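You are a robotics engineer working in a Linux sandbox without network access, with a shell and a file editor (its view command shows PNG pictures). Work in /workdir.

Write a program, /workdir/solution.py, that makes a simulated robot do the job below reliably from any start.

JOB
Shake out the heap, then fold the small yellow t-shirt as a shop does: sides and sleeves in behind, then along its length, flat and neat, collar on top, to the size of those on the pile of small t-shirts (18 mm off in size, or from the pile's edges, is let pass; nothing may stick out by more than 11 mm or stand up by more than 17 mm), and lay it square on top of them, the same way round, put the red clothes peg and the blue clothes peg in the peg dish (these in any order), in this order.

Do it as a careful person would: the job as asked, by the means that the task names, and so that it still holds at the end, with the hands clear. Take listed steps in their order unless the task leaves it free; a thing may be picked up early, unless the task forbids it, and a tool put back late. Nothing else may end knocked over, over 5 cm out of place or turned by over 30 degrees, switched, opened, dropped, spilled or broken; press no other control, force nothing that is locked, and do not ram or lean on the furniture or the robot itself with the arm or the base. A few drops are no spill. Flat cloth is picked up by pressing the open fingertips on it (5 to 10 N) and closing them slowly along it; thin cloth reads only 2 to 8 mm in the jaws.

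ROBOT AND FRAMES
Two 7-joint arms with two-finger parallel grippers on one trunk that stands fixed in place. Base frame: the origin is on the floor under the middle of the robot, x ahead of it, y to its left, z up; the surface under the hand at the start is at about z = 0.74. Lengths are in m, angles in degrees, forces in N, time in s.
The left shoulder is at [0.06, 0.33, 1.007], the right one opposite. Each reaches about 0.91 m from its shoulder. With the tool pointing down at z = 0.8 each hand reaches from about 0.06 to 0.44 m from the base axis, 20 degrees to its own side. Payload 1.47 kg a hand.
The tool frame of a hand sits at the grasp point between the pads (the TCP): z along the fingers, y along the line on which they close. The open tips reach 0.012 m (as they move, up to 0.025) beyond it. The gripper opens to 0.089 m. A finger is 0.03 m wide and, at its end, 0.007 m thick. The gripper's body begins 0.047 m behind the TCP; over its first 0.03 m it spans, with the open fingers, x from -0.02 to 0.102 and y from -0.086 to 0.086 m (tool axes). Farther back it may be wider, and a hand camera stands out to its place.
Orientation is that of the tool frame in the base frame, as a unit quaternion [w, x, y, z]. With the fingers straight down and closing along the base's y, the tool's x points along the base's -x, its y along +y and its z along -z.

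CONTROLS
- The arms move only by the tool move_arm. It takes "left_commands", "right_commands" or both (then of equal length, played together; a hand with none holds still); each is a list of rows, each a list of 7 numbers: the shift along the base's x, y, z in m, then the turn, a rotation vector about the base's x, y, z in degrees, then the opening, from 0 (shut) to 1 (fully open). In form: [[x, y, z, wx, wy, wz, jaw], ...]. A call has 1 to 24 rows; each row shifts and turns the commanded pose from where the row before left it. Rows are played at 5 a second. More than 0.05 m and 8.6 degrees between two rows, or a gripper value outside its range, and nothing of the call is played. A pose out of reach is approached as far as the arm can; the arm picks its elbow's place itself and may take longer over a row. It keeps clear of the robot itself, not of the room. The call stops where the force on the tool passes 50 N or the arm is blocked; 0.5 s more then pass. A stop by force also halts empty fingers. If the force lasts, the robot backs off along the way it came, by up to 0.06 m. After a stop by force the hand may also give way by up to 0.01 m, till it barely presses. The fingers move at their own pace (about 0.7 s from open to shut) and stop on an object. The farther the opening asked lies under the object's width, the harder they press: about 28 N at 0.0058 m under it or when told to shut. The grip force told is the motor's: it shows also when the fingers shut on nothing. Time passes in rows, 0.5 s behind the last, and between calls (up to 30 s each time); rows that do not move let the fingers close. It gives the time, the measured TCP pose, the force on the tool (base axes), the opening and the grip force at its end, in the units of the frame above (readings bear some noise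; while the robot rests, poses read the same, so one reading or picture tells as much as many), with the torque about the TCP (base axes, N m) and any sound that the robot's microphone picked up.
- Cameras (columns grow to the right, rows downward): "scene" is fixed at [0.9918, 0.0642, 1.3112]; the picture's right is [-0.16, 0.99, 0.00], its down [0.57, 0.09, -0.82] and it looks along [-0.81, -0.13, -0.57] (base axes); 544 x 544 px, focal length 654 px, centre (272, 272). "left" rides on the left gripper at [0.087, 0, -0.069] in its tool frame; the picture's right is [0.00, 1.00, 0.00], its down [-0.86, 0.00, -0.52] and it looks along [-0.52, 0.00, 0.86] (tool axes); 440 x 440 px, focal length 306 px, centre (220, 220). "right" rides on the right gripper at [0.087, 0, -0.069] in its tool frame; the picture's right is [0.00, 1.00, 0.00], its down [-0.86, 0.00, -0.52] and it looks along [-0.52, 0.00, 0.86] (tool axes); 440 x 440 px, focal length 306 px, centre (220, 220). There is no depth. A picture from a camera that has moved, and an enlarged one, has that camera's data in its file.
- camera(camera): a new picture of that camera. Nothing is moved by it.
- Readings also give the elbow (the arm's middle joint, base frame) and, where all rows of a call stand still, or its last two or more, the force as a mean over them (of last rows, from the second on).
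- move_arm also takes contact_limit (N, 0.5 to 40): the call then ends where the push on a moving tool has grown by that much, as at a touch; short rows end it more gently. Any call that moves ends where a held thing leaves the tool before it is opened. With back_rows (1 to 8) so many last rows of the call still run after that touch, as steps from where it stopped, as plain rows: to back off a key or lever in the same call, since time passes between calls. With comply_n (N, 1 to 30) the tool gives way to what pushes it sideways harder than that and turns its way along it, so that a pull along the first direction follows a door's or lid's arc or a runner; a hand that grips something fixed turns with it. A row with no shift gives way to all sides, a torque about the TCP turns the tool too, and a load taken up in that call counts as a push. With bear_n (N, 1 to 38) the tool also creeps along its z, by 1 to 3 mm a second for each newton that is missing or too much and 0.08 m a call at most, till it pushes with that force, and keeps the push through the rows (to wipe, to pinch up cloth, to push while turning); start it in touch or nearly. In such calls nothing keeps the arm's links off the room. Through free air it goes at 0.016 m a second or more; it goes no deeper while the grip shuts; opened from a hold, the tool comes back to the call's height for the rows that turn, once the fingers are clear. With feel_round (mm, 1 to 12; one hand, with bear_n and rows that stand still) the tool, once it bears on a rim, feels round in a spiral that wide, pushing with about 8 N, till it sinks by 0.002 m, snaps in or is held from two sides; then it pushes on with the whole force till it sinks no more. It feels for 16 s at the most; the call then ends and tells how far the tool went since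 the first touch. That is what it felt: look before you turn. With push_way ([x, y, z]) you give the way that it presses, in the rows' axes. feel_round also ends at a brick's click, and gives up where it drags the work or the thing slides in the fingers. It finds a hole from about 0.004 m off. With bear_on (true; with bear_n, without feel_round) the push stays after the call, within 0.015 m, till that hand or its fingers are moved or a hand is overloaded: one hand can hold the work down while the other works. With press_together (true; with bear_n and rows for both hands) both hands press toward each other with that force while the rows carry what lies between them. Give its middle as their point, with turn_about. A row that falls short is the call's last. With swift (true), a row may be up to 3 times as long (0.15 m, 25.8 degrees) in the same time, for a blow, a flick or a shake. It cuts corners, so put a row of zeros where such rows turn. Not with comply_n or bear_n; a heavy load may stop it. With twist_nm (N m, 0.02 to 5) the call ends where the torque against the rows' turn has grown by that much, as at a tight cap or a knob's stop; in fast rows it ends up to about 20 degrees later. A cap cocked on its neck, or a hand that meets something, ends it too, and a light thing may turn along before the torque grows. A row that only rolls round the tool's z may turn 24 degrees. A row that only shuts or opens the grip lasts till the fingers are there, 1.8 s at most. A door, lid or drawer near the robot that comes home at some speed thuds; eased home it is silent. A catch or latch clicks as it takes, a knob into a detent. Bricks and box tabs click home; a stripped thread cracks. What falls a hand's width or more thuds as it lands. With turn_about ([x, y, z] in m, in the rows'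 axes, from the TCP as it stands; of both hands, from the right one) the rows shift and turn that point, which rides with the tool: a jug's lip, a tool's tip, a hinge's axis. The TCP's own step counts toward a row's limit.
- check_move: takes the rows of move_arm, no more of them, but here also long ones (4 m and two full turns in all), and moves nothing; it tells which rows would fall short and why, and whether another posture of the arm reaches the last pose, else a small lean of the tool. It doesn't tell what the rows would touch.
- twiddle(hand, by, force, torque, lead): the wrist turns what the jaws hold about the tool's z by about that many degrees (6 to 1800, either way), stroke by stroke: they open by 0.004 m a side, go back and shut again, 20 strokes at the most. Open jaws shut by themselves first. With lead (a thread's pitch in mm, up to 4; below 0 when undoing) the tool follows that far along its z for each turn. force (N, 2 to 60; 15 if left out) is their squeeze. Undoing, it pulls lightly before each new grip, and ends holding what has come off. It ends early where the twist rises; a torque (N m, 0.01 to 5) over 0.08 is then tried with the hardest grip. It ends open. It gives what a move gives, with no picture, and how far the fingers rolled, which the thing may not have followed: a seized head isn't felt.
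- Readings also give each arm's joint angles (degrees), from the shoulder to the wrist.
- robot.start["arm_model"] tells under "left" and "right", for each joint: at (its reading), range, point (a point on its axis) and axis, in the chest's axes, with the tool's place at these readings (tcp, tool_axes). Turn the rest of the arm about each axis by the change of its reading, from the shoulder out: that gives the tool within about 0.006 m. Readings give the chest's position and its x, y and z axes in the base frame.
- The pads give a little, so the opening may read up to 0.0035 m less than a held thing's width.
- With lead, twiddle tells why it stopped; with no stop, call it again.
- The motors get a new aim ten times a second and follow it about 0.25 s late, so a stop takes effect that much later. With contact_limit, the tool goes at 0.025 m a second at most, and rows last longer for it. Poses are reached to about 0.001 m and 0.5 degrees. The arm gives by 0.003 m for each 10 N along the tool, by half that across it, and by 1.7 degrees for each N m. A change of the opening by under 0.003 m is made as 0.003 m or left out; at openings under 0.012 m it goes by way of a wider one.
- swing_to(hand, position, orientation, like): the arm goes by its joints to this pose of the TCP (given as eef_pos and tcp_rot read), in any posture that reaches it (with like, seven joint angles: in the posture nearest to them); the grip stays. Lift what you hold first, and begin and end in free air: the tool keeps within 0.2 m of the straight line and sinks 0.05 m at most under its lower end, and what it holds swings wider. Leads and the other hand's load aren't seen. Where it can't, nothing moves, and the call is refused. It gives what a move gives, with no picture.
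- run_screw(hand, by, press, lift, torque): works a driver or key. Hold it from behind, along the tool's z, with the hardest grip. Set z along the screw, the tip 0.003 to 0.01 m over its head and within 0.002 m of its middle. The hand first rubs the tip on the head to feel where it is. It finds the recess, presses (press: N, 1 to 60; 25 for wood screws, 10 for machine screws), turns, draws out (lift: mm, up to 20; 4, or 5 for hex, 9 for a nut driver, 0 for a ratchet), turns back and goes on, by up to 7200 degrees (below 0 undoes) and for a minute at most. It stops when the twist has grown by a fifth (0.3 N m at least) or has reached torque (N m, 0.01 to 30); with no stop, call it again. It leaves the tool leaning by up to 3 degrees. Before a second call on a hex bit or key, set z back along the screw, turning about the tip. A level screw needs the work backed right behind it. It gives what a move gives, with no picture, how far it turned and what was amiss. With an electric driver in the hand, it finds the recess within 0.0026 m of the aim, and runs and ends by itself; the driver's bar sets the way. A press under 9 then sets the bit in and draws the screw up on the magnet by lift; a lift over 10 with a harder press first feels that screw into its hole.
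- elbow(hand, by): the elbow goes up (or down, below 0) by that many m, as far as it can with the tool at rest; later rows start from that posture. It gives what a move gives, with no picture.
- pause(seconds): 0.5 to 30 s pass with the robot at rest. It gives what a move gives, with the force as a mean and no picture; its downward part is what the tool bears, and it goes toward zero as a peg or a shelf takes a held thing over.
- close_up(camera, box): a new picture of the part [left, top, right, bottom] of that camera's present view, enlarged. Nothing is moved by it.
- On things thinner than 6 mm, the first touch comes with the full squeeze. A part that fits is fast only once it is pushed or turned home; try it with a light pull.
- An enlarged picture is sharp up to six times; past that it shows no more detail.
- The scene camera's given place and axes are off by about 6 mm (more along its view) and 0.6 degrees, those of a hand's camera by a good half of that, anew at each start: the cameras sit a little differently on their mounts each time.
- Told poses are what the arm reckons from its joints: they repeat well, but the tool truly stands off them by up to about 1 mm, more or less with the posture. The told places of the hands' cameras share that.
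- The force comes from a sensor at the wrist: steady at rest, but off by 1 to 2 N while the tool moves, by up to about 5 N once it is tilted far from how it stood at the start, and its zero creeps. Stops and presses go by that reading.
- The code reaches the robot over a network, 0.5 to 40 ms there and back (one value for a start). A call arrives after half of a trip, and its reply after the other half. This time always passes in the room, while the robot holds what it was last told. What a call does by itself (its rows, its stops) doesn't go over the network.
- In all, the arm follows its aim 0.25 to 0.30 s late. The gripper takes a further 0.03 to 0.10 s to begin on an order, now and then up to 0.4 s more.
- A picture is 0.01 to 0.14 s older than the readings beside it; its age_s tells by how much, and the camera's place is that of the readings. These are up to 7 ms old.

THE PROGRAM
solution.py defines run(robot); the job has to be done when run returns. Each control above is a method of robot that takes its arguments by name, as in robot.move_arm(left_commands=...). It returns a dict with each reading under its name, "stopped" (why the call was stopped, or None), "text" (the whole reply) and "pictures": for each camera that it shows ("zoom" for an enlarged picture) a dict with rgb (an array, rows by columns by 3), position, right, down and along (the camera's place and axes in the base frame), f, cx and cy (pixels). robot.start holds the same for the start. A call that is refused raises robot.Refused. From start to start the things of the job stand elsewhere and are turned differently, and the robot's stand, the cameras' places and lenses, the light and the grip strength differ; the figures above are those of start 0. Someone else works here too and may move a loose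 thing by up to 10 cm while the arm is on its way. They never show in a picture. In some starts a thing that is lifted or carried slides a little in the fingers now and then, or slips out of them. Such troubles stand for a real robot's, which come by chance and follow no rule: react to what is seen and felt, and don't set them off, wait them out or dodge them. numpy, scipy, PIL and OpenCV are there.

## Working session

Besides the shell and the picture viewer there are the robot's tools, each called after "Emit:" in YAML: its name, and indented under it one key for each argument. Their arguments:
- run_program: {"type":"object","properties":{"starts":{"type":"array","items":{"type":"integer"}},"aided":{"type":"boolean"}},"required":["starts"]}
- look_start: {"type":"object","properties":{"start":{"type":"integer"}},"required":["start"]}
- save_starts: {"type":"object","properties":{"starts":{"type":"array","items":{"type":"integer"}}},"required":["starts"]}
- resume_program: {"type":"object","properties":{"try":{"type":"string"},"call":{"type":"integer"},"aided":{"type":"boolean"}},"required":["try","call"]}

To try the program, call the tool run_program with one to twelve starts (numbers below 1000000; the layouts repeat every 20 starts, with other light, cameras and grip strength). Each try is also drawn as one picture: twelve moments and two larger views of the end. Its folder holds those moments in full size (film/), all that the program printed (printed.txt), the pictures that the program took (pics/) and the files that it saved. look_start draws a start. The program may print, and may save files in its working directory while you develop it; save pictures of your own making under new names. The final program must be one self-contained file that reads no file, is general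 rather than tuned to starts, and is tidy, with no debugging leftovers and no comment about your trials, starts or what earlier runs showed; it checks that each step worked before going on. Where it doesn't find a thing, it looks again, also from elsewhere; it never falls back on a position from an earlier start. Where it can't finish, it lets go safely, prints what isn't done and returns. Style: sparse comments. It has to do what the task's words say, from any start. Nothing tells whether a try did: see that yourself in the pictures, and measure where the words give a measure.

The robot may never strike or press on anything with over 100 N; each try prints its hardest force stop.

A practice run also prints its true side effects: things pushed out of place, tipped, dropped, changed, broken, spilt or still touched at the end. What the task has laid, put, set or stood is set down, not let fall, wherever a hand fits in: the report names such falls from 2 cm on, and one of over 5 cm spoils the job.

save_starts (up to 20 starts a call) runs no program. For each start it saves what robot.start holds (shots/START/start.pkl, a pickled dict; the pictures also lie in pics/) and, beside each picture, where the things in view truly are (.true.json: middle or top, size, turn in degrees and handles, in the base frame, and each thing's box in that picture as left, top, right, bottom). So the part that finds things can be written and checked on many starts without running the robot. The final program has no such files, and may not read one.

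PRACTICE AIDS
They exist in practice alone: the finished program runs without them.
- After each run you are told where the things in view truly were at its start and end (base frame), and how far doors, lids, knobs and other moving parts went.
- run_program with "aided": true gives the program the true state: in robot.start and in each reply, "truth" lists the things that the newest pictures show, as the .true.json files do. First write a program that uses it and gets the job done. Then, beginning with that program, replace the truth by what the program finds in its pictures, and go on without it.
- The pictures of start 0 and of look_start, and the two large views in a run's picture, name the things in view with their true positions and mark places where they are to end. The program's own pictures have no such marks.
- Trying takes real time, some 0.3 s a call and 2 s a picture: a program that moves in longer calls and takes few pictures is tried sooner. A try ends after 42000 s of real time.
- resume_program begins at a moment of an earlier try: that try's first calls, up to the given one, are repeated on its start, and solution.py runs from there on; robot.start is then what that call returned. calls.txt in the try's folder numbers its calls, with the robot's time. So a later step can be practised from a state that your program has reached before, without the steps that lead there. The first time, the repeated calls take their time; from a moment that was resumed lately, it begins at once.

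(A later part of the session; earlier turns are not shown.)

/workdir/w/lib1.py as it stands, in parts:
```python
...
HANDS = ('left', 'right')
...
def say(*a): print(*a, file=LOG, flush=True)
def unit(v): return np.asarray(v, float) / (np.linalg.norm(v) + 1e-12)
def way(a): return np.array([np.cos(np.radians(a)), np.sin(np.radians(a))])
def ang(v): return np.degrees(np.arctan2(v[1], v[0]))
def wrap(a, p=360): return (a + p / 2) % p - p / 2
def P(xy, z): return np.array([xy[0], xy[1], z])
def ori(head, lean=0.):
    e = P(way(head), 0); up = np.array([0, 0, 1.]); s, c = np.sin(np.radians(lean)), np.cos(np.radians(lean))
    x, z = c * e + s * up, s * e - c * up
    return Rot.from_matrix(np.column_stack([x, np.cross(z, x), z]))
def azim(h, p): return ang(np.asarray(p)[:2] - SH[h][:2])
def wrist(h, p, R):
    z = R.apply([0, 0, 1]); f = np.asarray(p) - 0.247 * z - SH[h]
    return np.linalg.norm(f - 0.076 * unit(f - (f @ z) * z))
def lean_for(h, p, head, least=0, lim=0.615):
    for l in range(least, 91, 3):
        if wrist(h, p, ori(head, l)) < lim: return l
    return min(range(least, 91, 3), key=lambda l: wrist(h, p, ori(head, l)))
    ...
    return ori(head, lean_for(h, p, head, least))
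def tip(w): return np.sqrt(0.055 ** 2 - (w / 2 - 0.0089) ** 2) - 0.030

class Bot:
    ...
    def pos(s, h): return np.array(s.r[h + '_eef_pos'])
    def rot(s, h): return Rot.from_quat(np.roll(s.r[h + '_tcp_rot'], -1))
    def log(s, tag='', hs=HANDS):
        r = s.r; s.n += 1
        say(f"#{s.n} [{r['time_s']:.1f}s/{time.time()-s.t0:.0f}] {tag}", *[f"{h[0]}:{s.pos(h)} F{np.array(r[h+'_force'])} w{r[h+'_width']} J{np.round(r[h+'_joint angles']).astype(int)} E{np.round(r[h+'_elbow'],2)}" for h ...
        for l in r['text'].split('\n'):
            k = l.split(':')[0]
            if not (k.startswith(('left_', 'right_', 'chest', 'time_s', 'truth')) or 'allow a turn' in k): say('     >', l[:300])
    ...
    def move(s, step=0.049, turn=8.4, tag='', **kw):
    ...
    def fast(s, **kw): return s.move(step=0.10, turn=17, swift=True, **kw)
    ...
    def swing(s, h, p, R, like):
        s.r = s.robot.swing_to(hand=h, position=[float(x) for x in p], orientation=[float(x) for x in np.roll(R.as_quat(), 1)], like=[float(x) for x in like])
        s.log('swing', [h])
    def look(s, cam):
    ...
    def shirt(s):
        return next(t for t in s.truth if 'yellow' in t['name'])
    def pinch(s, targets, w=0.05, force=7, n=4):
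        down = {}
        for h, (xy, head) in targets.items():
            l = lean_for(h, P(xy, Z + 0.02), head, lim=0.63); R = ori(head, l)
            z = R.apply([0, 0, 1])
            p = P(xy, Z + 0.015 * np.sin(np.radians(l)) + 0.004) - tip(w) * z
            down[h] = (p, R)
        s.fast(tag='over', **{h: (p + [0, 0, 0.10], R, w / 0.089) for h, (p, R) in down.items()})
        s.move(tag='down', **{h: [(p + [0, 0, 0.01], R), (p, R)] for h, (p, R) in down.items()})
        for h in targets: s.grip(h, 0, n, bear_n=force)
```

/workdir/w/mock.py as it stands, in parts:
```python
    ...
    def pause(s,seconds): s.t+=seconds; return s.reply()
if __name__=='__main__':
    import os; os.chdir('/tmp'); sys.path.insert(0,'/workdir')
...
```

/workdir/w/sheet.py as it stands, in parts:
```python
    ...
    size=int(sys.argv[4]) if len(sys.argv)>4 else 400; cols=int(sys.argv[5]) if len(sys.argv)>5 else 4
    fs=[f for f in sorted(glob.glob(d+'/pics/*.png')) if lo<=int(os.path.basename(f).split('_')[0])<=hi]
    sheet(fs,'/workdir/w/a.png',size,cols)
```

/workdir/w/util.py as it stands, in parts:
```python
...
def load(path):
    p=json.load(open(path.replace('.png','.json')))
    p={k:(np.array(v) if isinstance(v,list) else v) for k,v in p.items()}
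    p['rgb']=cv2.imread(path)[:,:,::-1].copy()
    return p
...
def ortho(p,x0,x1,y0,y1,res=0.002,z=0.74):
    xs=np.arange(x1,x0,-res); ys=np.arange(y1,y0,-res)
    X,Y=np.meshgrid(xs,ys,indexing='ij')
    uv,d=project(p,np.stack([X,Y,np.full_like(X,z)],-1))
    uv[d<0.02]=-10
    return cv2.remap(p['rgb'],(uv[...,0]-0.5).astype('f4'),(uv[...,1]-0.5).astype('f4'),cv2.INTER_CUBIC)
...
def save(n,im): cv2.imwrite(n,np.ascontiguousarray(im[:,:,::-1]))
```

View /workdir/w/a.png

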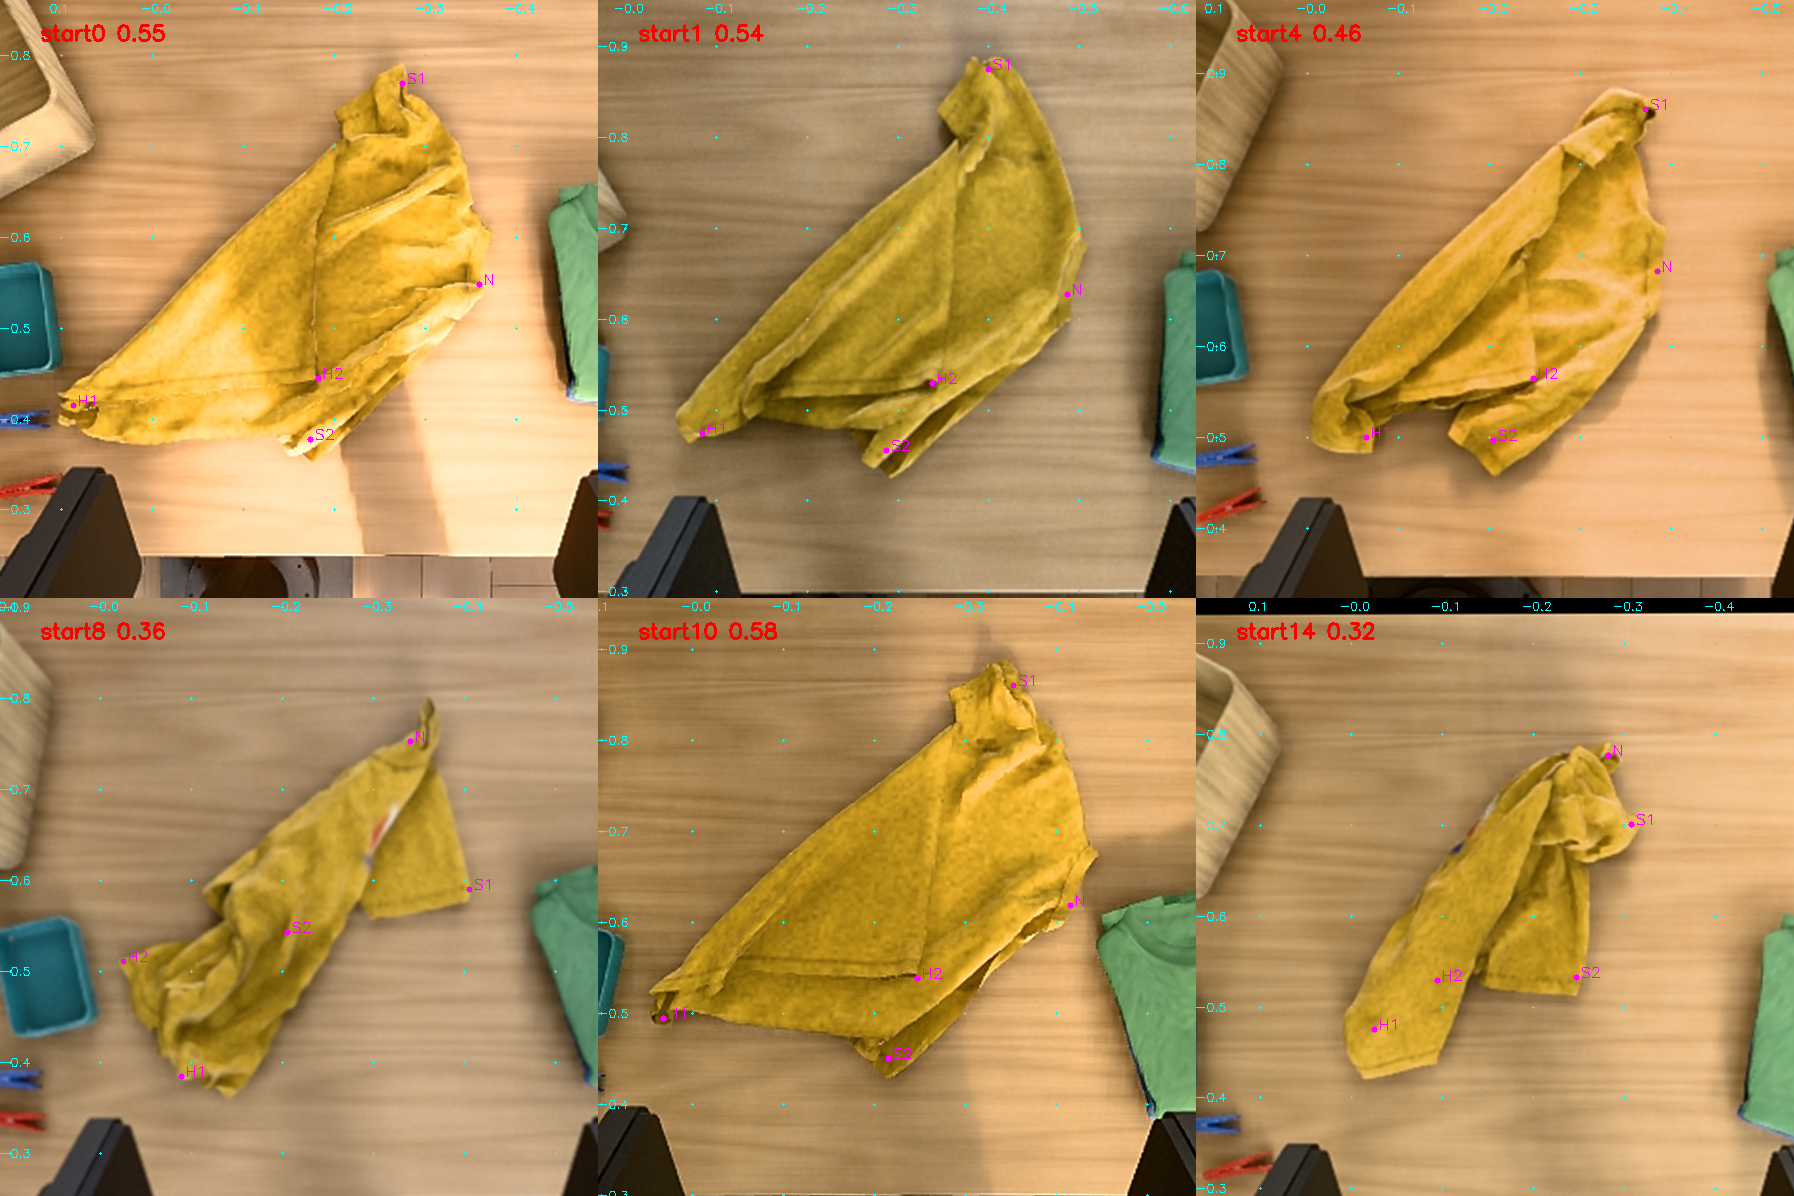

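```bash
cd /workdir; python3 - <<'EOF'
s=open('w/lib1.py').read()
s=s[:s.index("    def pinch(")]
s=s.replace("def tip(w)","""def tilt(toward, lean):
    e = way(toward); return Rot.from_rotvec(np.radians(lean) * np.array([e[1], -e[0], 0]))
def held(h, p, head, least=0, lim=0.615):
    a = azim(h, p); R0 = ori(head)
    for l in range(least, 91, 3):
        R = tilt(a, l) * R0
        if wrist(h, p, R) < lim: break
    return R
def tip(w)""")
s+='''
    def pinch(s, targets, w=0.04, force=7, n=4):
        down = {}
        for h, (xy, close) in targets.items():
            a = azim(h, xy); head = a + wrap(close + 90 - a, 180)
            for k in range(10):
                hd = head + (a - head) * k / 9
                l = lean_for(h, P(xy, Z + 0.06), hd, lim=0.63)
                if l <= 45 and wrist(h, P(xy, Z + 0.06), ori(hd, l)) < 0.63: break
            R = ori(hd, l); s.head[h] = hd
            z = R.apply([0, 0, 1])
            p = P(xy, Z + 0.012 * np.sin(np.radians(l)) + 0.002) - tip(w) * z
            down[h] = (p, R)
        s.fast(tag='over', **{h: (p + [0, 0, 0.07], R, w / 0.089) for h, (p, R) in down.items()})
        s.move(tag='down', **{h: [(p + [0, 0, 0.025], R), (p + [0, 0, 0.005], R), (p, R)] for h, (p, R) in down.items()})
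        rows = {}
        for h in targets:
            dz = np.clip((s.r[h + '_force'][2] - 5) * 0.0003, -0.0015, 0.006)
            rows[h] = [[0.0002 * (-1) ** k, 0, dz if k == 0 else 0, 0, 0, 0, w / 0.089 * max(0, 1 - k / n)] for k in range(n + 2)]
        s.rows(rows, 'close')
        s.move(tag='raise', **{h: (s.pos(h) + [0, 0, 0.04],) for h in targets})
    def carry(s, tag, fast=False, step=0.049, **paths):
        out = {}
        for h, pts in paths.items():
            out[h] = []
            for p in pts:
                if len(p) > 3: s.head[h] = p[3]
                p = np.array(p[:3], float); R = held(h, p, s.head[h])
                out[h].append((p - 0.018 * R.apply([0, 0, 1]), R))
        return s.fast(tag=tag, **out) if fast else s.move(tag=tag, step=step, **out)
    def at(s, h): return s.pos(h) + 0.018 * s.rot(h).apply([0, 0, 1])
    def release(s, hs):
        s.rows({h: [[0, 0, 0.001, 0, 0, 0, 0.35], [0, 0, 0.002, 0, 0, 0, 0.35], [0, 0, 0.02, 0, 0, 0, 0.35], [0, 0, 0.045, 0, 0, 0, 0.35]] for h in hs}, 'release')
'''
s=s.replace("s.n = 0","s.n = 0; s.head = {}")
open('w/lib2.py','w').write(s)
EOF
cat > w/e4.py <<'EOF'
VAR = {0: ('D1', 0), 1: ('D1', 90), 5: ('D1', 0), 2: ('D1', 90), 10: ('D2', 0), 14: ('D2', 90), 17: ('D2', 0), 4: ('D4', 0), 19: ('D4', 90), 8: ('D4', 0), 12: ('D3', 0), 7: ('D3', 90)}
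KEY = {0.3613: 0, 0.3702: 1, 0.3926: 5, 0.4832: 2, 0.3523: 10, 0.4376: 14, 0.4097: 17, 0.471: 4, 0.4432: 19, 0.3558: 8, 0.3906: 12, 0.3955: 7}
def run(robot):
    b = Bot(robot)
    what, turn = VAR[KEY[b.r['right_eef_pos'][0]]]
    say(what, turn)
    t = b.shirt(); c = np.array(t['centre'][:2])
    yc = c[1] + 0.02; x0 = c[0] - 0.25
    C = np.array([max(0.56, x0 + 0.26), yc - 0.01])
    pr = np.array([C[0] - 0.10, yc - 0.02, 1.25]); pl = np.array([0.45, 0.10, 1.15])
    b.swing('right', pr, ori(0, 35), [10, 10, 0, 80, 0, 100, 0])
    b.swing('left', pl, ori(-35, 45), [30, 10, 0, 80, 0, 100, 0])
    b.look('right'); b.look('left')
    def keys():
        t = b.shirt(); return [np.array(p[:2]) for p in t['own_corners']] + [np.array(t['neck'][:2])]
    def home(hs=HANDS):
        w = {'left': (pl, ori(-35, 45), 1), 'right': (pr, ori(0, 35), 1)}
        b.fast(tag='home', **{h: w[h] for h in hs})
        b.look('right' if 'right' in hs else 'left')
    def shake(hs, a=0.12):
        z = [0] * 7
        b.rows({h: [[0, 0, -a, 0, 0, 0, 0], z, [0, 0, a, 0, 0, 0, 0], z] * 2 for h in hs}, 'shake', swift=True)
    def pair(m, d, span, z, heads=None):
        l, r = P(m - d * span / 2, z), P(m + d * span / 2, z)
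        return (l, r) if heads is None else (np.r_[l, heads[0]], np.r_[r, heads[1]])
    def both(tag, pts, **kw): b.carry(tag, left=[p[0] for p in pts], right=[p[1] for p in pts], **kw)
    def taut(m, d, span, z):
        for i in range(4):
            f = (np.array(b.r['left_force']) - b.r['right_force'])[:2] @ d / 2
            if f > 1.0: break
            span += 0.02
            both('stretch', [pair(m, d, span, z)])
        return span - max(0, f - 1) * 0.005
    H1, H2, S1, S2, N = keys()
    q = S1 + 0.015 * unit(N - S1)
    b.pinch({'right': (q, ang(q - c) + turn)}, w=0.045)
    b.look('right')
    top = P(C + [-0.08, 0.0], 1.36)
    b.carry('lift', True, right=[P(b.at('right'), 0.95), np.r_[top, azim('right', top)]])
    shake(['right'], 0.08)
    tail = C + [-0.13, 0.08]; d = way(-45)
    b.carry('tail', right=[P(tail, Z + 0.50), P(tail + 0.36 * d, Z + 0.17)])
    b.look('left'); b.look('scene')
    H1, H2, S1, S2, N = keys()
    q = S2 if what == 'D3' else H1
    u = unit(b.pos('right')[:2] - q)
    b.pinch({'left': (q + 0.015 * u, ang(u) + turn)})
    d = way(-39); n = way(51); end = C + [0.035, 0.05]; span = 0.43
    if what == 'D3':
        d = way(-30); n = way(60); end = C + [0, 0.1]; span = 0.38
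    mid = end - 0.22 * n
    both('both', [pair(mid, d, span, 1.13)])
    span = taut(mid, d, span, 1.13)
    shake(HANDS, 0.06)
    b.look('scene')
    both('lay', [pair(mid, d, span, 1.03), pair(end - 0.03 * n, d, span, 0.80), pair(end, d, span - 0.005, 0.756)])
    if what == 'D3':
        b.release(HANDS); home()
        H1, H2, S1, S2, N = keys()
        u = unit((S1 + S2) / 2 - (H1 + H2) / 2); top = (S1 + S2) / 2
        b.pinch({'right': (N + 0.015 * u, ang(u))})
        far = N + 2 * u * max(0.05, (top - N) @ u)
        b.carry('neck', right=[P((N + far) / 2, Z + 0.08), P(far + 0.01 * u, Z + 0.016)])
        b.release(['right']); home(['right'])
    if what == 'D1':
        b.release(HANDS); home()
        H1, H2, S1, S2, N = keys()
        e = unit(S1 - H1); m = np.array([-e[1], e[0]])
        goal = H2 - 2 * m * ((H2 - H1) @ m)
        q = H2 + 0.018 * unit(unit(H1 - H2) + unit(S1 - H2))
        b.pinch({'right': (q, ang(m) + turn)})
        b.carry('flap', right=[P(q + 0.25 * (goal - q), Z + 0.13), P(q + 0.6 * (goal - q), Z + 0.13), P(goal - 0.02 * m, Z + 0.03), P(goal - 0.01 * m, Z + 0.016)])
        b.release(['right']); home(['right'])
        H1, H2, S1, S2, N = keys()
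        d = unit(S2 - H2)
        b.pinch({'left': (H2 + 0.018 * d, ang(d) + turn), 'right': (S2 - 0.015 * d, ang(d) + turn)})
        m = (b.at('left') + b.at('right'))[:2] / 2; span = max(0.42, np.linalg.norm((b.at('left') - b.at('right'))[:2]))
        both('both', [pair(m, d, span, 0.78)])
        span = taut(m, d, span, 0.78)
        both('lay', [pair(m, d, span - 0.005, 0.756)])
        b.release(HANDS); home()
    if what == 'D2':
        b.release(['right']); home(['right'])
        H1, H2, S1, S2, N = keys()
        q = H2 + 0.018 * unit(unit(H1 - H2) + unit(S1 - H2))
        b.pinch({'right': (q, 51 + turn)})
        d = way(-15); n = way(75); end = C + 0.18 * n; mid = end - 0.30 * n; span = 0.25
        b.carry('up', left=[P(b.at('left'), 0.9)], right=[P(b.at('right') + [0.1, 0, 0], 0.9)])
        both('both', [pair(mid, d, span, 1.22)])
        span = taut(mid, d, span, 1.22)
        shake(HANDS, 0.08)
        b.look('scene')
        both('lay', [pair(mid, d, span, 1.14), pair(end - 0.03 * n, d, span, 0.80), pair(end, d, span - 0.005, 0.756)])
        b.release(HANDS); home()
    if what == 'D4':
        b.release(['right']); home(['right'])
        H1, H2, S1, S2, N = keys()
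        b.pinch({'right': (S2 + 0.015 * n, 51 + turn)})
        d = way(-90); n = way(0); end = C + [-0.17, 0.04]; mid = end + 0.25 * n; span = 0.28
        b.carry('up', left=[P(b.at('left'), 0.9)], right=[P(b.at('right'), 0.9)])
        both('both', [pair(mid, d, span, 1.24)])
        span = taut(mid, d, span, 1.24)
        shake(HANDS, 0.08)
        b.look('scene')
        both('lay', [pair(mid, d, span, 1.16), pair(end + 0.03 * n, d, span, 0.80), pair(end, d, span - 0.005, 0.756)])
        b.release(HANDS); home()
    b.look('left'); b.look('scene')
EOF
cat w/lib2.py w/e4.py > solution.py; for i in 0 5 10 4 12 2; do python3 w/mock.py $i && grep "short" /tmp/log.txt | cut -c1-100; grep '^#.*s/' /tmp/log.txt | tail -1 | cut -c1-20; done
```

```text
     > left short row 5 0.007; 
     > left short row 0 0.014; 
     > left short row 0 0.017; 
     > left short row 0 0.144; 
     > left short row 0 0.867; left short row 1 1.154; left short row 2 1.462; left short row 3 1.02
#49 [60.3s/0] home l
     > left short row 5 0.034; 
     > left short row 0 0.021; left short row 1 0.045; left short row 2 0.050; left short row 3 0.05
     > left short row 0 0.667; left short row 1 0.801; left short row 2 0.781; left short row 3 0.69
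     > left short row 0 0.039; left short row 1 0.074; left short row 2 0.103; 
     > left short row 0 0.036; left short row 1 0.064; 
     > left short row 0 0.050; left short row 1 0.103; 
     > left short row 0 0.036; left short row 1 0.065; 
     > left short row 0 0.134; left short row 1 0.134; left short row 4 0.134; left short row 5 0.13
     > left short row 0 0.033; left short row 1 0.067; left short row 2 0.102; left short row 3 0.19
     > left short row 1 0.004; left short row 2 0.030; left short row 3 0.078; 
     > left short row 0 0.144; left short row 1 0.267; left short row 2 0.383; left short row 3 0.48
     > left short row 2 0.036; left short row 3 0.132; left short row 4 0.315; left short row 5 0.54
     > left short row 0 0.051; left short row 1 0.099; left short row 2 0.143; left short row 3 0.18
     > left short row 0 0.358; left short row 1 0.576; left short row 2 0.601; left short row 3 0.58
     > left short row 0 0.086; left short row 1 0.191; 
     > left short row 0 0.055; left short row 1 0.105; left short row 2 0.147; 
     > left short row 0 0.041; left short row 1 0.078; left short row 2 0.111; 
     > left short row 0 0.081; left short row 1 0.174; 
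     > left short row 0 0.052; left short row 1 0.108; left short row 2 0.171; 
     > left short row 2 0.012; left short row 3 0.025; 
     > left short row 0 0.337; left short row 1 0.475; left short row 2 0.554; left short row 3 0.60
#49 [65.5s/2] home l
#44 [56.2s/0] home l
#44 [56.0s/0] home l
#36 [45.3s/0] home r
     > left short row 10 0.138; 
     > left short row 0 0.063; left short row 1 0.120; left short row 2 0.152; 
     > left short row 0 0.040; left short row 1 0.074; left short row 2 0.086; 
     > left short row 0 0.019; left short row 1 0.028; 
     > left short row 0 0.027; 
     > left short row 0 0.033; 
     > left short row 2 0.053; left short row 3 0.050; 
#49 [61.3s/0] home l
```

Emit:
run_program:
  starts: [0,1,5,2,10,14,17,4,19,8,12,7]
  aided: true

```text
start 0: the program ran to its end; ended at 82 s after 44 calls; force stops 0; side effects: none; picture: runs/006_start0/film.png
truly, at the start (base frame, m): small yellow t-shirt middle [0.487, -0.196, 0.776], its own corners (two of the hem, then the upper outer ends) [[0.404, -0.187, 0.742], [0.495, -0.17, 0.742], [0.505, -0.297, 0.741], [0.43, -0.122, 0.741]], the middle of its top edge [0.583, -0.26, 0.742], 17% lying open; red clothes peg middle [0.326, 0.133, 0.745], turned -81.0 degrees; peg dish top [0.506, 0.143, 0.744], turned -83.0 degrees; blue clothes peg middle [0.399, 0.149, 0.745], turned -88.0 degrees; peg dish middle [0.506, 0.143, 0.754], turned -83.0 degrees; small linen hamper middle [0.757, 0.176, 0.785], turned -62.0 degrees
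truly, at the end (base frame, m): small yellow t-shirt middle [0.483, -0.087, 0.75], its own corners (two of the hem, then the upper outer ends) [[0.398, -0.117, 0.746], [0.654, 0.002, 0.746], [0.725, -0.19, 0.751], [0.281, -0.031, 0.742]], the middle of its top edge [0.471, -0.205, 0.741], 44% lying open; red clothes peg middle [0.326, 0.133, 0.745], turned -81.0 degrees; peg dish top [0.506, 0.143, 0.744], turned -83.0 degrees; blue clothes peg middle [0.399, 0.149, 0.745], turned -88.0 degrees; peg dish middle [0.506, 0.143, 0.754], turned -83.0 degrees

start 1: the program ran to its end; ended at 85 s after 45 calls; force stops 0; side effects: none; picture: runs/006_start1/film.png
truly, at the start (base frame, m): small yellow t-shirt middle [0.543, -0.314, 0.776], its own corners (two of the hem, then the upper outer ends) [[0.626, -0.323, 0.742], [0.534, -0.34, 0.742], [0.525, -0.213, 0.741], [0.6, -0.388, 0.741]], the middle of its top edge [0.447, -0.251, 0.742], 17% lying open; red clothes peg middle [0.386, 0.056, 0.745], turned -100.0 degrees; peg dish top [0.534, 0.08, 0.744], turned 175.0 degrees; blue clothes peg middle [0.436, 0.038, 0.745], turned -97.0 degrees; peg dish middle [0.534, 0.08, 0.754], turned 175.0 degrees
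truly, at the end (base frame, m): small yellow t-shirt middle [0.597, -0.26, 0.748], its own corners (two of the hem, then the upper outer ends) [[0.428, -0.06, 0.742], [0.703, -0.012, 0.772], [0.805, -0.296, 0.748], [0.394, -0.356, 0.754]], the middle of its top edge [0.625, -0.454, 0.742], 76% lying open; red clothes peg middle [0.386, 0.056, 0.745], turned -100.0 degrees; peg dish top [0.534, 0.08, 0.744], turned 175.0 degrees; blue clothes peg middle [0.436, 0.038, 0.745], turned -97.0 degrees; peg dish middle [0.534, 0.08, 0.754], turned 175.0 degrees

start 5: the program ran to its end; ended at 73 s after 48 calls; force stops 9, the hardest at 68 N; side effects: none; picture: runs/006_start5/film.png
truly, at the start (base frame, m): small yellow t-shirt middle [0.643, -0.314, 0.776], its own corners (two of the hem, then the upper outer ends) [[0.726, -0.323, 0.742], [0.634, -0.34, 0.742], [0.625, -0.213, 0.741], [0.7, -0.388, 0.741]], the middle of its top edge [0.547, -0.251, 0.742], 17% lying open; red clothes peg middle [0.467, 0.004, 0.745], turned -74.0 degrees; peg dish top [0.692, 0.014, 0.744], turned 162.0 degrees; blue clothes peg middle [0.521, 0.035, 0.745], turned -94.0 degrees
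truly, at the end (base frame, m): small yellow t-shirt middle [0.578, -0.263, 0.756], its own corners (two of the hem, then the upper outer ends) [[0.431, -0.183, 0.753], [0.522, -0.241, 0.758], [0.818, -0.362, 0.763], [0.413, -0.201, 0.743]], the middle of its top edge [0.583, -0.273, 0.742], 30% lying open; red clothes peg middle [0.467, 0.004, 0.745], turned -74.0 degrees; peg dish top [0.692, 0.014, 0.744], turned 162.0 degrees; blue clothes peg middle [0.521, 0.035, 0.745], turned -94.0 degrees; peg dish middle [0.692, 0.014, 0.754], turned 162.0 degrees

start 2: the program ran to its end; ended at 81 s after 44 calls; force stops 0; side effects: none; picture: runs/006_start2/film.png
truly, at the start (base frame, m): small yellow t-shirt middle [0.437, -0.296, 0.776], its own corners (two of the hem, then the upper outer ends) [[0.354, -0.287, 0.742], [0.445, -0.27, 0.742], [0.455, -0.398, 0.741], [0.38, -0.223, 0.741]], the middle of its top edge [0.533, -0.36, 0.742], 17% lying open; red clothes peg middle [0.264, 0.023, 0.745], turned -83.0 degrees; peg dish top [0.474, 0.031, 0.744], turned -93.0 degrees; blue clothes peg middle [0.327, 0.051, 0.745], turned -86.0 degrees; peg dish middle [0.474, 0.031, 0.754], turned -93.0 degrees; small folded green t-shirt middle [0.421, -0.639, 0.771], turned -100.0 degrees; small folded blue t-shirt middle [0.418, -0.654, 0.75], turned -102.0 degrees; small linen hamper middle [0.7, 0.077, 0.785], turned -84.0 degrees
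truly, at the end (base frame, m): small yellow t-shirt middle [0.512, -0.251, 0.746], its own corners (two of the hem, then the upper outer ends) [[0.392, -0.044, 0.742], [0.639, -0.029, 0.746], [0.752, -0.361, 0.748], [0.284, -0.327, 0.741]], the middle of its top edge [0.502, -0.456, 0.744], 79% lying open; red clothes peg middle [0.264, 0.023, 0.745], turned -83.0 degrees; peg dish top [0.474, 0.031, 0.744], turned -93.0 degrees; blue clothes peg middle [0.327, 0.051, 0.745], turned -86.0 degrees; peg dish middle [0.474, 0.031, 0.754], turned -93.0 degrees

start 10: the program ran to its end; ended at 72 s after 43 calls; force stops 0; side effects: none; picture: runs/006_start10/film.png
truly, at the start (base frame, m): small yellow t-shirt middle [0.543, -0.214, 0.776], its own corners (two of the hem, then the upper outer ends) [[0.626, -0.223, 0.742], [0.535, -0.24, 0.742], [0.525, -0.113, 0.741], [0.6, -0.288, 0.741]], the middle of its top edge [0.447, -0.15, 0.742], 17% lying open; red clothes peg middle [0.36, 0.113, 0.745], turned -95.0 degrees; peg dish top [0.534, 0.117, 0.744], turned -103.0 degrees; blue clothes peg middle [0.426, 0.128, 0.745], turned -95.0 degrees; peg dish middle [0.534, 0.117, 0.754], turned -103.0 degrees
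truly, at the end (base frame, m): small yellow t-shirt middle [0.416, -0.137, 0.758], its own corners (two of the hem, then the upper outer ends) [[0.434, 0.029, 0.748], [0.365, -0.177, 0.746], [0.449, -0.299, 0.75], [0.397, 0.02, 0.741]], the middle of its top edge [0.469, -0.127, 0.748], 29% lying open; red clothes peg middle [0.36, 0.113, 0.745], turned -95.0 degrees; peg dish top [0.534, 0.117, 0.744], turned -103.0 degrees; blue clothes peg middle [0.426, 0.128, 0.745], turned -95.0 degrees; peg dish middle [0.534, 0.117, 0.754], turned -103.0 degrees

start 14: the program ran to its end; ended at 76 s after 42 calls; force stops 0; side effects: none; picture: runs/006_start14/film.png
truly, at the start (base frame, m): small yellow t-shirt middle [0.493, -0.214, 0.776], its own corners (two of the hem, then the upper outer ends) [[0.576, -0.223, 0.742], [0.484, -0.24, 0.742], [0.475, -0.113, 0.741], [0.55, -0.288, 0.741]], the middle of its top edge [0.397, -0.151, 0.742], 17% lying open; red clothes peg middle [0.326, 0.117, 0.745], turned -76.0 degrees; peg dish top [0.461, 0.207, 0.744], turned 91.0 degrees; blue clothes peg middle [0.373, 0.154, 0.745], turned -88.0 degrees; peg dish middle [0.461, 0.207, 0.754], turned 91.0 degrees; small linen hamper middle [0.745, 0.188, 0.785], turned -117.0 degrees
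truly, at the end (base frame, m): small yellow t-shirt middle [0.593, -0.336, 0.763], its own corners (two of the hem, then the upper outer ends) [[0.436, -0.338, 0.75], [0.557, -0.34, 0.793], [0.738, -0.336, 0.749], [0.465, -0.33, 0.749]], the middle of its top edge [0.587, -0.376, 0.742], 22% lying open; red clothes peg middle [0.326, 0.117, 0.745], turned -76.0 degrees; peg dish top [0.461, 0.207, 0.744], turned 91.0 degrees; blue clothes peg middle [0.373, 0.154, 0.745], turned -88.0 degrees

start 17: the program ran to its end; ended at 80 s after 43 calls; force stops 0; side effects: none; picture: runs/006_start17/film.png
truly, at the start (base frame, m): small yellow t-shirt middle [0.437, -0.196, 0.776], its own corners (two of the hem, then the upper outer ends) [[0.354, -0.187, 0.742], [0.445, -0.17, 0.742], [0.455, -0.298, 0.741], [0.38, -0.123, 0.741]], the middle of its top edge [0.533, -0.26, 0.742], 17% lying open; red clothes peg middle [0.286, 0.111, 0.745], turned -90.0 degrees; peg dish top [0.486, 0.14, 0.744], turned -115.0 degrees; blue clothes peg middle [0.32, 0.121, 0.745], turned -93.0 degrees; peg dish middle [0.486, 0.14, 0.754], turned -115.0 degrees; small linen hamper middle [0.701, 0.149, 0.785], turned -71.0 degrees
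truly, at the end (base frame, m): small yellow t-shirt middle [0.547, -0.108, 0.75], its own corners (two of the hem, then the upper outer ends) [[0.512, -0.141, 0.75], [0.765, -0.063, 0.76], [0.646, -0.277, 0.741], [0.389, -0.121, 0.765]], the middle of its top edge [0.425, -0.247, 0.745], 52% lying open; red clothes peg middle [0.286, 0.111, 0.745], turned -90.0 degrees; peg dish top [0.486, 0.14, 0.744], turned -115.0 degrees; blue clothes peg middle [0.32, 0.121, 0.745], turned -93.0 degrees; peg dish middle [0.486, 0.14, 0.754], turned -115.0 degrees

start 4: the program ran to its end; ended at 72 s after 43 calls; force stops 0; side effects: none; picture: runs/006_start4/film.png
truly, at the start (base frame, m): small yellow t-shirt middle [0.593, -0.264, 0.776], its own corners (two of the hem, then the upper outer ends) [[0.676, -0.273, 0.742], [0.584, -0.29, 0.742], [0.575, -0.163, 0.741], [0.65, -0.338, 0.741]], the middle of its top edge [0.497, -0.201, 0.742], 17% lying open; red clothes peg middle [0.426, 0.084, 0.745], turned -69.0 degrees; peg dish top [0.619, 0.113, 0.744], turned -81.0 degrees; blue clothes peg middle [0.481, 0.094, 0.745], turned -82.0 degrees; small folded green t-shirt middle [0.606, -0.613, 0.771], turned -79.0 degrees; peg dish middle [0.619, 0.113, 0.754], turned -81.0 degrees; small folded blue t-shirt middle [0.608, -0.614, 0.75], turned -81.0 degrees
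truly, at the end (base frame, m): small yellow t-shirt middle [0.587, -0.07, 0.76], its own corners (two of the hem, then the upper outer ends) [[0.571, -0.051, 0.742], [0.678, -0.128, 0.742], [0.734, -0.06, 0.742], [0.466, -0.039, 0.741]], the middle of its top edge [0.581, -0.009, 0.766], 27% lying open; red clothes peg middle [0.426, 0.084, 0.745], turned -69.0 degrees; peg dish top [0.619, 0.113, 0.744], turned -81.0 degrees; blue clothes peg middle [0.481, 0.094, 0.745], turned -82.0 degrees; peg dish middle [0.619, 0.113, 0.754], turned -81.0 degrees

start 19: the program ran to its end; ended at 70 s after 45 calls; force stops 0; side effects: none; picture: runs/006_start19/film.png
truly, at the start (base frame, m): small yellow t-shirt middle [0.487, -0.246, 0.776], its own corners (two of the hem, then the upper outer ends) [[0.404, -0.237, 0.742], [0.495, -0.22, 0.742], [0.505, -0.348, 0.741], [0.43, -0.173, 0.741]], the middle of its top edge [0.583, -0.31, 0.742], 17% lying open; red clothes peg middle [0.308, 0.094, 0.745], turned -56.0 degrees; peg dish top [0.501, 0.051, 0.744], turned -75.0 degrees; blue clothes peg middle [0.39, 0.061, 0.745], turned -95.0 degrees; peg dish middle [0.501, 0.051, 0.754], turned -75.0 degrees
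truly, at the end (base frame, m): small yellow t-shirt middle [0.521, -0.222, 0.755], its own corners (two of the hem, then the upper outer ends) [[0.387, -0.036, 0.742], [0.557, -0.071, 0.742], [0.678, -0.238, 0.741], [0.361, -0.341, 0.766]], the middle of its top edge [0.577, -0.355, 0.746], 44% lying open; red clothes peg middle [0.308, 0.094, 0.745], turned -56.0 degrees; peg dish top [0.501, 0.051, 0.744], turned -75.0 degrees; blue clothes peg middle [0.39, 0.061, 0.745], turned -95.0 degrees; peg dish middle [0.501, 0.051, 0.754], turned -75.0 degrees

start 8: the program ran to its end; ended at 71 s after 43 calls; force stops 0; side effects: none; picture: runs/006_start8/film.png
truly, at the start (base frame, m): small yellow t-shirt middle [0.493, -0.264, 0.776], its own corners (two of the hem, then the upper outer ends) [[0.576, -0.273, 0.742], [0.485, -0.29, 0.742], [0.475, -0.163, 0.741], [0.55, -0.338, 0.741]], the middle of its top edge [0.397, -0.2, 0.742], 17% lying open; red clothes peg middle [0.339, 0.095, 0.745], turned -96.0 degrees; peg dish top [0.492, 0.05, 0.744], turned -77.0 degrees; blue clothes peg middle [0.384, 0.1, 0.745], turned -92.0 degrees; peg dish middle [0.492, 0.05, 0.754], turned -77.0 degrees; small linen hamper middle [0.729, 0.145, 0.785], turned -100.0 degrees
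truly, at the end (base frame, m): small yellow t-shirt middle [0.513, -0.071, 0.76], its own corners (two of the hem, then the upper outer ends) [[0.386, -0.036, 0.746], [0.443, -0.056, 0.75], [0.685, -0.06, 0.745], [0.334, -0.038, 0.747]], the middle of its top edge [0.525, -0.017, 0.749], 25% lying open; red clothes peg middle [0.339, 0.095, 0.745], turned -96.0 degrees; peg dish top [0.492, 0.05, 0.744], turned -77.0 degrees; blue clothes peg middle [0.384, 0.1, 0.745], turned -92.0 degrees; peg dish middle [0.492, 0.05, 0.754], turned -77.0 degrees

start 12: the program ran to its end; ended at 67 s after 38 calls; force stops 0; side effects: none; picture: runs/006_start12/film.png
truly, at the start (base frame, m): small yellow t-shirt middle [0.637, -0.246, 0.776], its own corners (two of the hem, then the upper outer ends) [[0.554, -0.237, 0.742], [0.645, -0.22, 0.742], [0.655, -0.348, 0.741], [0.58, -0.173, 0.741]], the middle of its top edge [0.733, -0.31, 0.742], 17% lying open; red clothes peg middle [0.48, 0.102, 0.745], turned -91.0 degrees; peg dish top [0.632, 0.053, 0.744], turned -71.0 degrees; blue clothes peg middle [0.53, 0.105, 0.745], turned -90.0 degrees; peg dish middle [0.632, 0.053, 0.754], turned -71.0 degrees
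truly, at the end (base frame, m): small yellow t-shirt middle [0.672, -0.104, 0.753], its own corners (two of the hem, then the upper outer ends) [[0.526, -0.197, 0.747], [0.715, -0.258, 0.743], [0.861, -0.226, 0.767], [0.457, -0.023, 0.741]], the middle of its top edge [0.71, -0.05, 0.747], 35% lying open; red clothes peg middle [0.48, 0.102, 0.745], turned -91.0 degrees; peg dish top [0.632, 0.053, 0.744], turned -71.0 degrees; blue clothes peg middle [0.53, 0.105, 0.745], turned -90.0 degrees; peg dish middle [0.632, 0.053, 0.754], turned -71.0 degrees

start 7: the program ran to its end; ended at 57 s after 37 calls; force stops 0; side effects: none; picture: runs/006_start7/film.png
truly, at the start (base frame, m): small yellow t-shirt middle [0.487, -0.296, 0.776], its own corners (two of the hem, then the upper outer ends) [[0.404, -0.287, 0.742], [0.495, -0.27, 0.742], [0.505, -0.398, 0.741], [0.43, -0.223, 0.741]], the middle of its top edge [0.583, -0.36, 0.742], 17% lying open; red clothes peg middle [0.327, 0.02, 0.745], turned -88.0 degrees; peg dish top [0.526, 0.069, 0.744], turned -171.0 degrees; blue clothes peg middle [0.382, 0.03, 0.745], turned -77.0 degrees; peg dish middle [0.526, 0.069, 0.754], turned -171.0 degrees; small linen hamper middle [0.726, 0.117, 0.785], turned -103.0 degrees
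truly, at the end (base frame, m): small yellow t-shirt middle [0.51, -0.23, 0.754], its own corners (two of the hem, then the upper outer ends) [[0.285, -0.198, 0.742], [0.478, -0.251, 0.757], [0.737, -0.335, 0.741], [0.364, -0.167, 0.754]], the middle of its top edge [0.57, -0.345, 0.756], 35% lying open; red clothes peg middle [0.327, 0.02, 0.745], turned -88.0 degrees; peg dish top [0.526, 0.069, 0.744], turned -171.0 degrees; blue clothes peg middle [0.382, 0.03, 0.745], turned -77.0 degrees; peg dish middle [0.526, 0.069, 0.754], turned -171.0 degrees
```

```bash
cd /workdir; cat > w/rowsview.py <<'EOF'
import sys; sys.path.insert(0,'/workdir/w')
from util import *
import re
def looks(d):
    fs=sorted(f for f in glob.glob(d+'/pics/*.png') if not os.path.basename(f).startswith('000'))
    L=open(d+'/log.txt').read().split('\n'); out=[]; tag=''
    for i,l in enumerate(L):
        m=re.match(r'#(\d+) look (\w+)',l)
        if m:
            t=eval(L[i+1].split('truth ')[1]) if 'truth {' in L[i+1] else None
            out.append((int(m[1]),m[2],t,tag))
        m=re.match(r'#(\d+) \[.*?\] (\w+)',l)
        if m: tag=m[2]
    return [(f,)+o for f,o in zip(fs,out)]
def tile(f,n,cam,t,tag,size,box,name=''):
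    p=load(f); res=(box[1]-box[0])/size
    if cam=='scene' or tag=='raise': im=cv2.resize(p['rgb'],(size,size),interpolation=cv2.INTER_AREA)
    else:
        im=ortho(p,*box,res)[:size,:size].copy()
        if t:
            for nm,q in zip(['H1','H2','S1','S2','N'],t['own_corners']+[t['neck']]):
                uv=(int((box[3]-q[1])/res),int((box[1]-q[0])/res)); cv2.circle(im,uv,2,(255,0,255),-1); cv2.putText(im,nm,(uv[0]+3,uv[1]),0,0.4,(255,0,255),1)
    cv2.putText(im,f"{name} #{n} {tag} {t['lies_open'] if t else ''}",(4,14),0,0.45,(0,0,255),1)
    return im
if __name__=='__main__':
    run=sys.argv[1]; size=int(sys.argv[3]); sel=eval(sys.argv[4]); rows=[]
    for s in sys.argv[2].split(','):
        d=f'/workdir/runs/{run}_start{s}'; ls=looks(d); c=ls[0][3]['centre']
        cx=max(0.56,c[0]+0.01); box=(cx-0.35,cx+0.35,c[1]-0.32,c[1]+0.38)
        rows.append([tile(*l,size,box,s) for i,l in enumerate(ls) if sel(i,l)])
    n=max(map(len,rows))
    save('/workdir/w/a.png',np.vstack([np.hstack(r+[r[0]*0]*(n-len(r))) for r in rows]))
EOF
python3 w/rowsview.py 006 0,1,5,2 315 "lambda i,l: i>=2 and l[2]!='scene' and not (l[2]=='left' and i>6)"; for s in 0 1 5 2; do echo == $s; grep -E "down|close|raise|>" runs/006_start$s/log.txt | grep -v "so far" | sed -E 's/ J\[[^]]*\] E\[[^]]*\]//g' | cut -c1-170 | head -22; done
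```

```text
== 0
#6 [9.7s/118] down r:[ 0.52  -0.29   0.767] F[-0.7 -0.4  5.4] w0.0451 
#7 [12.3s/316] close r:[ 0.521 -0.288  0.769] F[-1.1  1.5  8.3] w0.0067 
#8 [13.2s/380] raise r:[ 0.518 -0.29   0.805] F[-0.1 -0.1  0. ] w0.0064 
#16 [25.8s/923] down l:[ 0.46  -0.145  0.771] F[ 0.1  0.6 10.2] w0.0496 
#17 [28.8s/1100] close l:[ 0.46  -0.146  0.773] F[0.  0.2 7.5] w0.0036 
#18 [29.7s/1150] raise l:[ 0.459 -0.144  0.808] F[ 0.3 -0.2  0.2] w0.0031 
     > left hand out of reach, approached as far as the arm can: row 8 (row 8: the arm would meet the other arm; short by 0.009 m and 0.0 degrees)
#27 [46.4s/1668] down r:[ 0.495 -0.336  0.767] F[0.  0.3 0.9] w0.04 
#28 [49.9s/1804] close r:[ 0.496 -0.336  0.767] F[-0.5  0.5  3.2] w0.0036 
#29 [51.4s/1858] raise r:[ 0.496 -0.336  0.806] F[-0.3  0.1  0. ] w0.0036 
#35 [61.1s/2079] down l:[ 0.584 -0.024  0.768] F[-0.3 -0.4  2.8] w0.04 r:[ 0.375 -0.029  0.768] F[-0.8 -0.5  4.9] w0.04 
#36 [73.1s/2633] close l:[ 0.585 -0.024  0.768] F[0.2 0.1 4.6] w0.0028 r:[ 0.376 -0.028  0.769] F[0.8 0.1 4. ] w0.0036 
#37 [74.6s/2702] raise l:[ 0.584 -0.023  0.806] F[ 0.1 -0.2 -0.1] w0.0028 r:[ 0.374 -0.029  0.806] F[-0.2  0.1  0.1] w0.0036 
== 1
#6 [8.9s/81] down r:[ 0.512 -0.22   0.766] F[-0.5  0.   1.9] w0.0447 
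#7 [11.6s/256] close r:[ 0.513 -0.22   0.767] F[-1.3 -0.6  6.2] w0.0061 
#8 [12.5s/311] raise r:[ 0.512 -0.22   0.803] F[ 0.   0.  -0.2] w0.0061 
#16 [23.4s/818] down l:[ 0.39  -0.246  0.767] F[0.2 0.  0.7] w0.04 
#17 [35.3s/1391] close l:[ 0.39  -0.246  0.767] F[ 0.1 -0.6  2.7] w0.0049 
#18 [36.2s/1432] raise l:[ 0.39  -0.246  0.806] F[ 0.1 -0.1  0.2] w0.0049 
#28 [53.0s/2045] down r:[ 0.491 -0.367  0.768] F[-2.4 -0.8  8.3] w0.04 
#29 [60.3s/2367] close r:[ 0.491 -0.366  0.769] F[0.  0.4 5.6] w0.0041 
#30 [61.8s/2419] raise r:[ 0.489 -0.366  0.807] F[-0.1  0.   0.1] w0.0035 
#36 [72.8s/2611] down l:[ 0.668 -0.07   0.77 ] F[ 0.2 -0.2  3.5] w0.04 r:[ 0.42  -0.344  0.767] F[-1.4 -0.4  4.7] w0.0397 
#37 [75.5s/2746] close l:[ 0.669 -0.07   0.77 ] F[-0.8  0.6  4.4] w0.0032 r:[ 0.422 -0.344  0.768] F[ 0.4 -0.2  6.2] w0.0064 
#38 [77.2s/2819] raise l:[ 0.669 -0.07   0.808] F[-0.6 -0.1  0.4] w0.0032 r:[ 0.42  -0.344  0.805] F[-0.1 -0.1 -0.3] w0.0064 
== 5
#6 [9.4s/95] down r:[ 0.611 -0.219  0.765] F[-0.6 -0.6  3.5] w0.0452 
#7 [12.4s/326] close r:[ 0.613 -0.22   0.766] F[ 0.9 -1.2  5.9] w0.0049 
#8 [13.4s/394] raise r:[ 0.61  -0.219  0.803] F[ 0.1 -0.1 -0.2] w0.0049 
#16 [26.1s/988] down l:[ 0.564 -0.252  0.777] F[-0.7  0.2 10.1] w0.0403 
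#17 [28.7s/1161] close l:[ 0.565 -0.253  0.778] F[ 1.2 -1.9  8. ] w0.0076 
#18 [29.7s/1219] raise l:[ 0.564 -0.251  0.81 ] F[ 0.5 -1.6 -0.3] w0.0072 
#27 [44.7s/1789] down r:[ 0.518 -0.252  0.768] F[-1.  -0.4  3.7] w0.0395 
#28 [47.3s/1927] close r:[ 0.519 -0.251  0.768] F[-0.3  0.1  5.8] w0.0065 
#29 [48.9s/2007] raise r:[ 0.516 -0.252  0.807] F[ 0.   0.  -0.4] w0.0061 
     > stopped in row 5 (left hand): the force on the tool passed its limit at 68 N (the readings are from after the stop) (hand on the other arm); the commanded pose is 
#35 [59.3s/2226] down l:[ 0.512 -0.18   0.838] F[-1.4  2.  -2.5] w0.0395 r:[ 0.457 -0.262  0.854] F[1.6 1.6 2.5] w0.0403 stopped in row 3 (right hand): the force on the t
     > stopped in row 3 (right hand): the force on the tool passed its limit at 68 N (the readings are from after the stop) (hand on the other arm); the commanded pose is
#36 [62.5s/2237] close l:[ 0.512 -0.182  0.841] F[ 0.1  0.1 -0.3] w0.0 r:[ 0.458 -0.265  0.854] F[ 0.7  0.  -0.9] w0.0 
#37 [63.2s/2241] raise l:[ 0.512 -0.18   0.88 ] F[ 0.6  0.5 -1.1] w0.0 r:[ 0.459 -0.265  0.895] F[ 0.2 -0.4  0.1] w0.0 
     > stopped in row 4 (right hand): the force on the tool passed its limit at 68 N (the readings are from after the stop) (hand on the other arm); the commanded pose is
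     > stopped in row 3 (right hand): the force on the tool passed its limit at 61 N (the readings are from after the stop) (hand on the other arm); the commanded pose is
     > stopped in row 3 (right hand): the force on the tool passed its limit at 52 N (the readings are from after the stop) (hand on the other arm); the commanded pose is
     > stopped in row 3 (right hand): the force on the tool passed its limit at 64 N (the readings are from after the stop) (hand on the other arm); the commanded pose is
     > stopped in row 3 (right hand): the force on the tool passed its limit at 53 N (the readings are from after the stop) (hand on the other arm); the commanded pose is
     > stopped in row 3 (right hand): the force on the tool passed its limit at 52 N (the readings are from after the stop) (hand on the other arm); the commanded pose is
     > stopped in row 3 (left hand): the force on the tool passed its limit at 68 N (the readings are from after the stop) (hand on the other arm); the commanded pose is 
== 2
#6 [9.7s/83] down r:[ 0.469 -0.391  0.766] F[-0.2  0.1  0.6] w0.0447 
#7 [17.4s/549] close r:[ 0.47  -0.391  0.767] F[1.  1.  4.9] w0.0061 
#8 [18.6s/615] raise r:[ 0.469 -0.391  0.805] F[0.2 0.1 0.2] w0.0053 
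#16 [29.7s/1107] down l:[ 0.455 -0.204  0.769] F[-1.1  0.6  5.7] w0.0399 
#17 [32.5s/1275] close l:[ 0.455 -0.204  0.77 ] F[ 0.4 -0.4  5.5] w0.0076 
#18 [33.4s/1325] raise l:[ 0.454 -0.203  0.806] F[ 0.2 -0.2  0.1] w0.0071 
#27 [48.6s/1862] down r:[ 0.471 -0.227  0.769] F[-1.2 -0.5  4.3] w0.0399 
#28 [56.0s/2204] close r:[ 0.471 -0.227  0.77 ] F[-0.3  0.6  6.2] w0.0044 
#29 [56.8s/2235] raise r:[ 0.469 -0.228  0.806] F[ 0.   0.  -0.1] w0.004 
#35 [66.5s/2394] down l:[ 0.556 -0.108  0.767] F[-0.2  0.2  1.3] w0.0403 r:[ 0.333 -0.311  0.768] F[0.1 0.3 2.9] w0.0403 
#36 [74.2s/2762] close l:[ 0.557 -0.109  0.767] F[-0.6  0.2  3.3] w0.0023 r:[ 0.334 -0.312  0.768] F[0.6 0.  6.9] w0.0057 
#37 [75.5s/2813] raise l:[ 0.557 -0.109  0.806] F[ 0.   0.1 -0.2] w0.0023 r:[ 0.332 -0.312  0.806] F[ 0.3 -0.2 -0.3] w0.0048 
```

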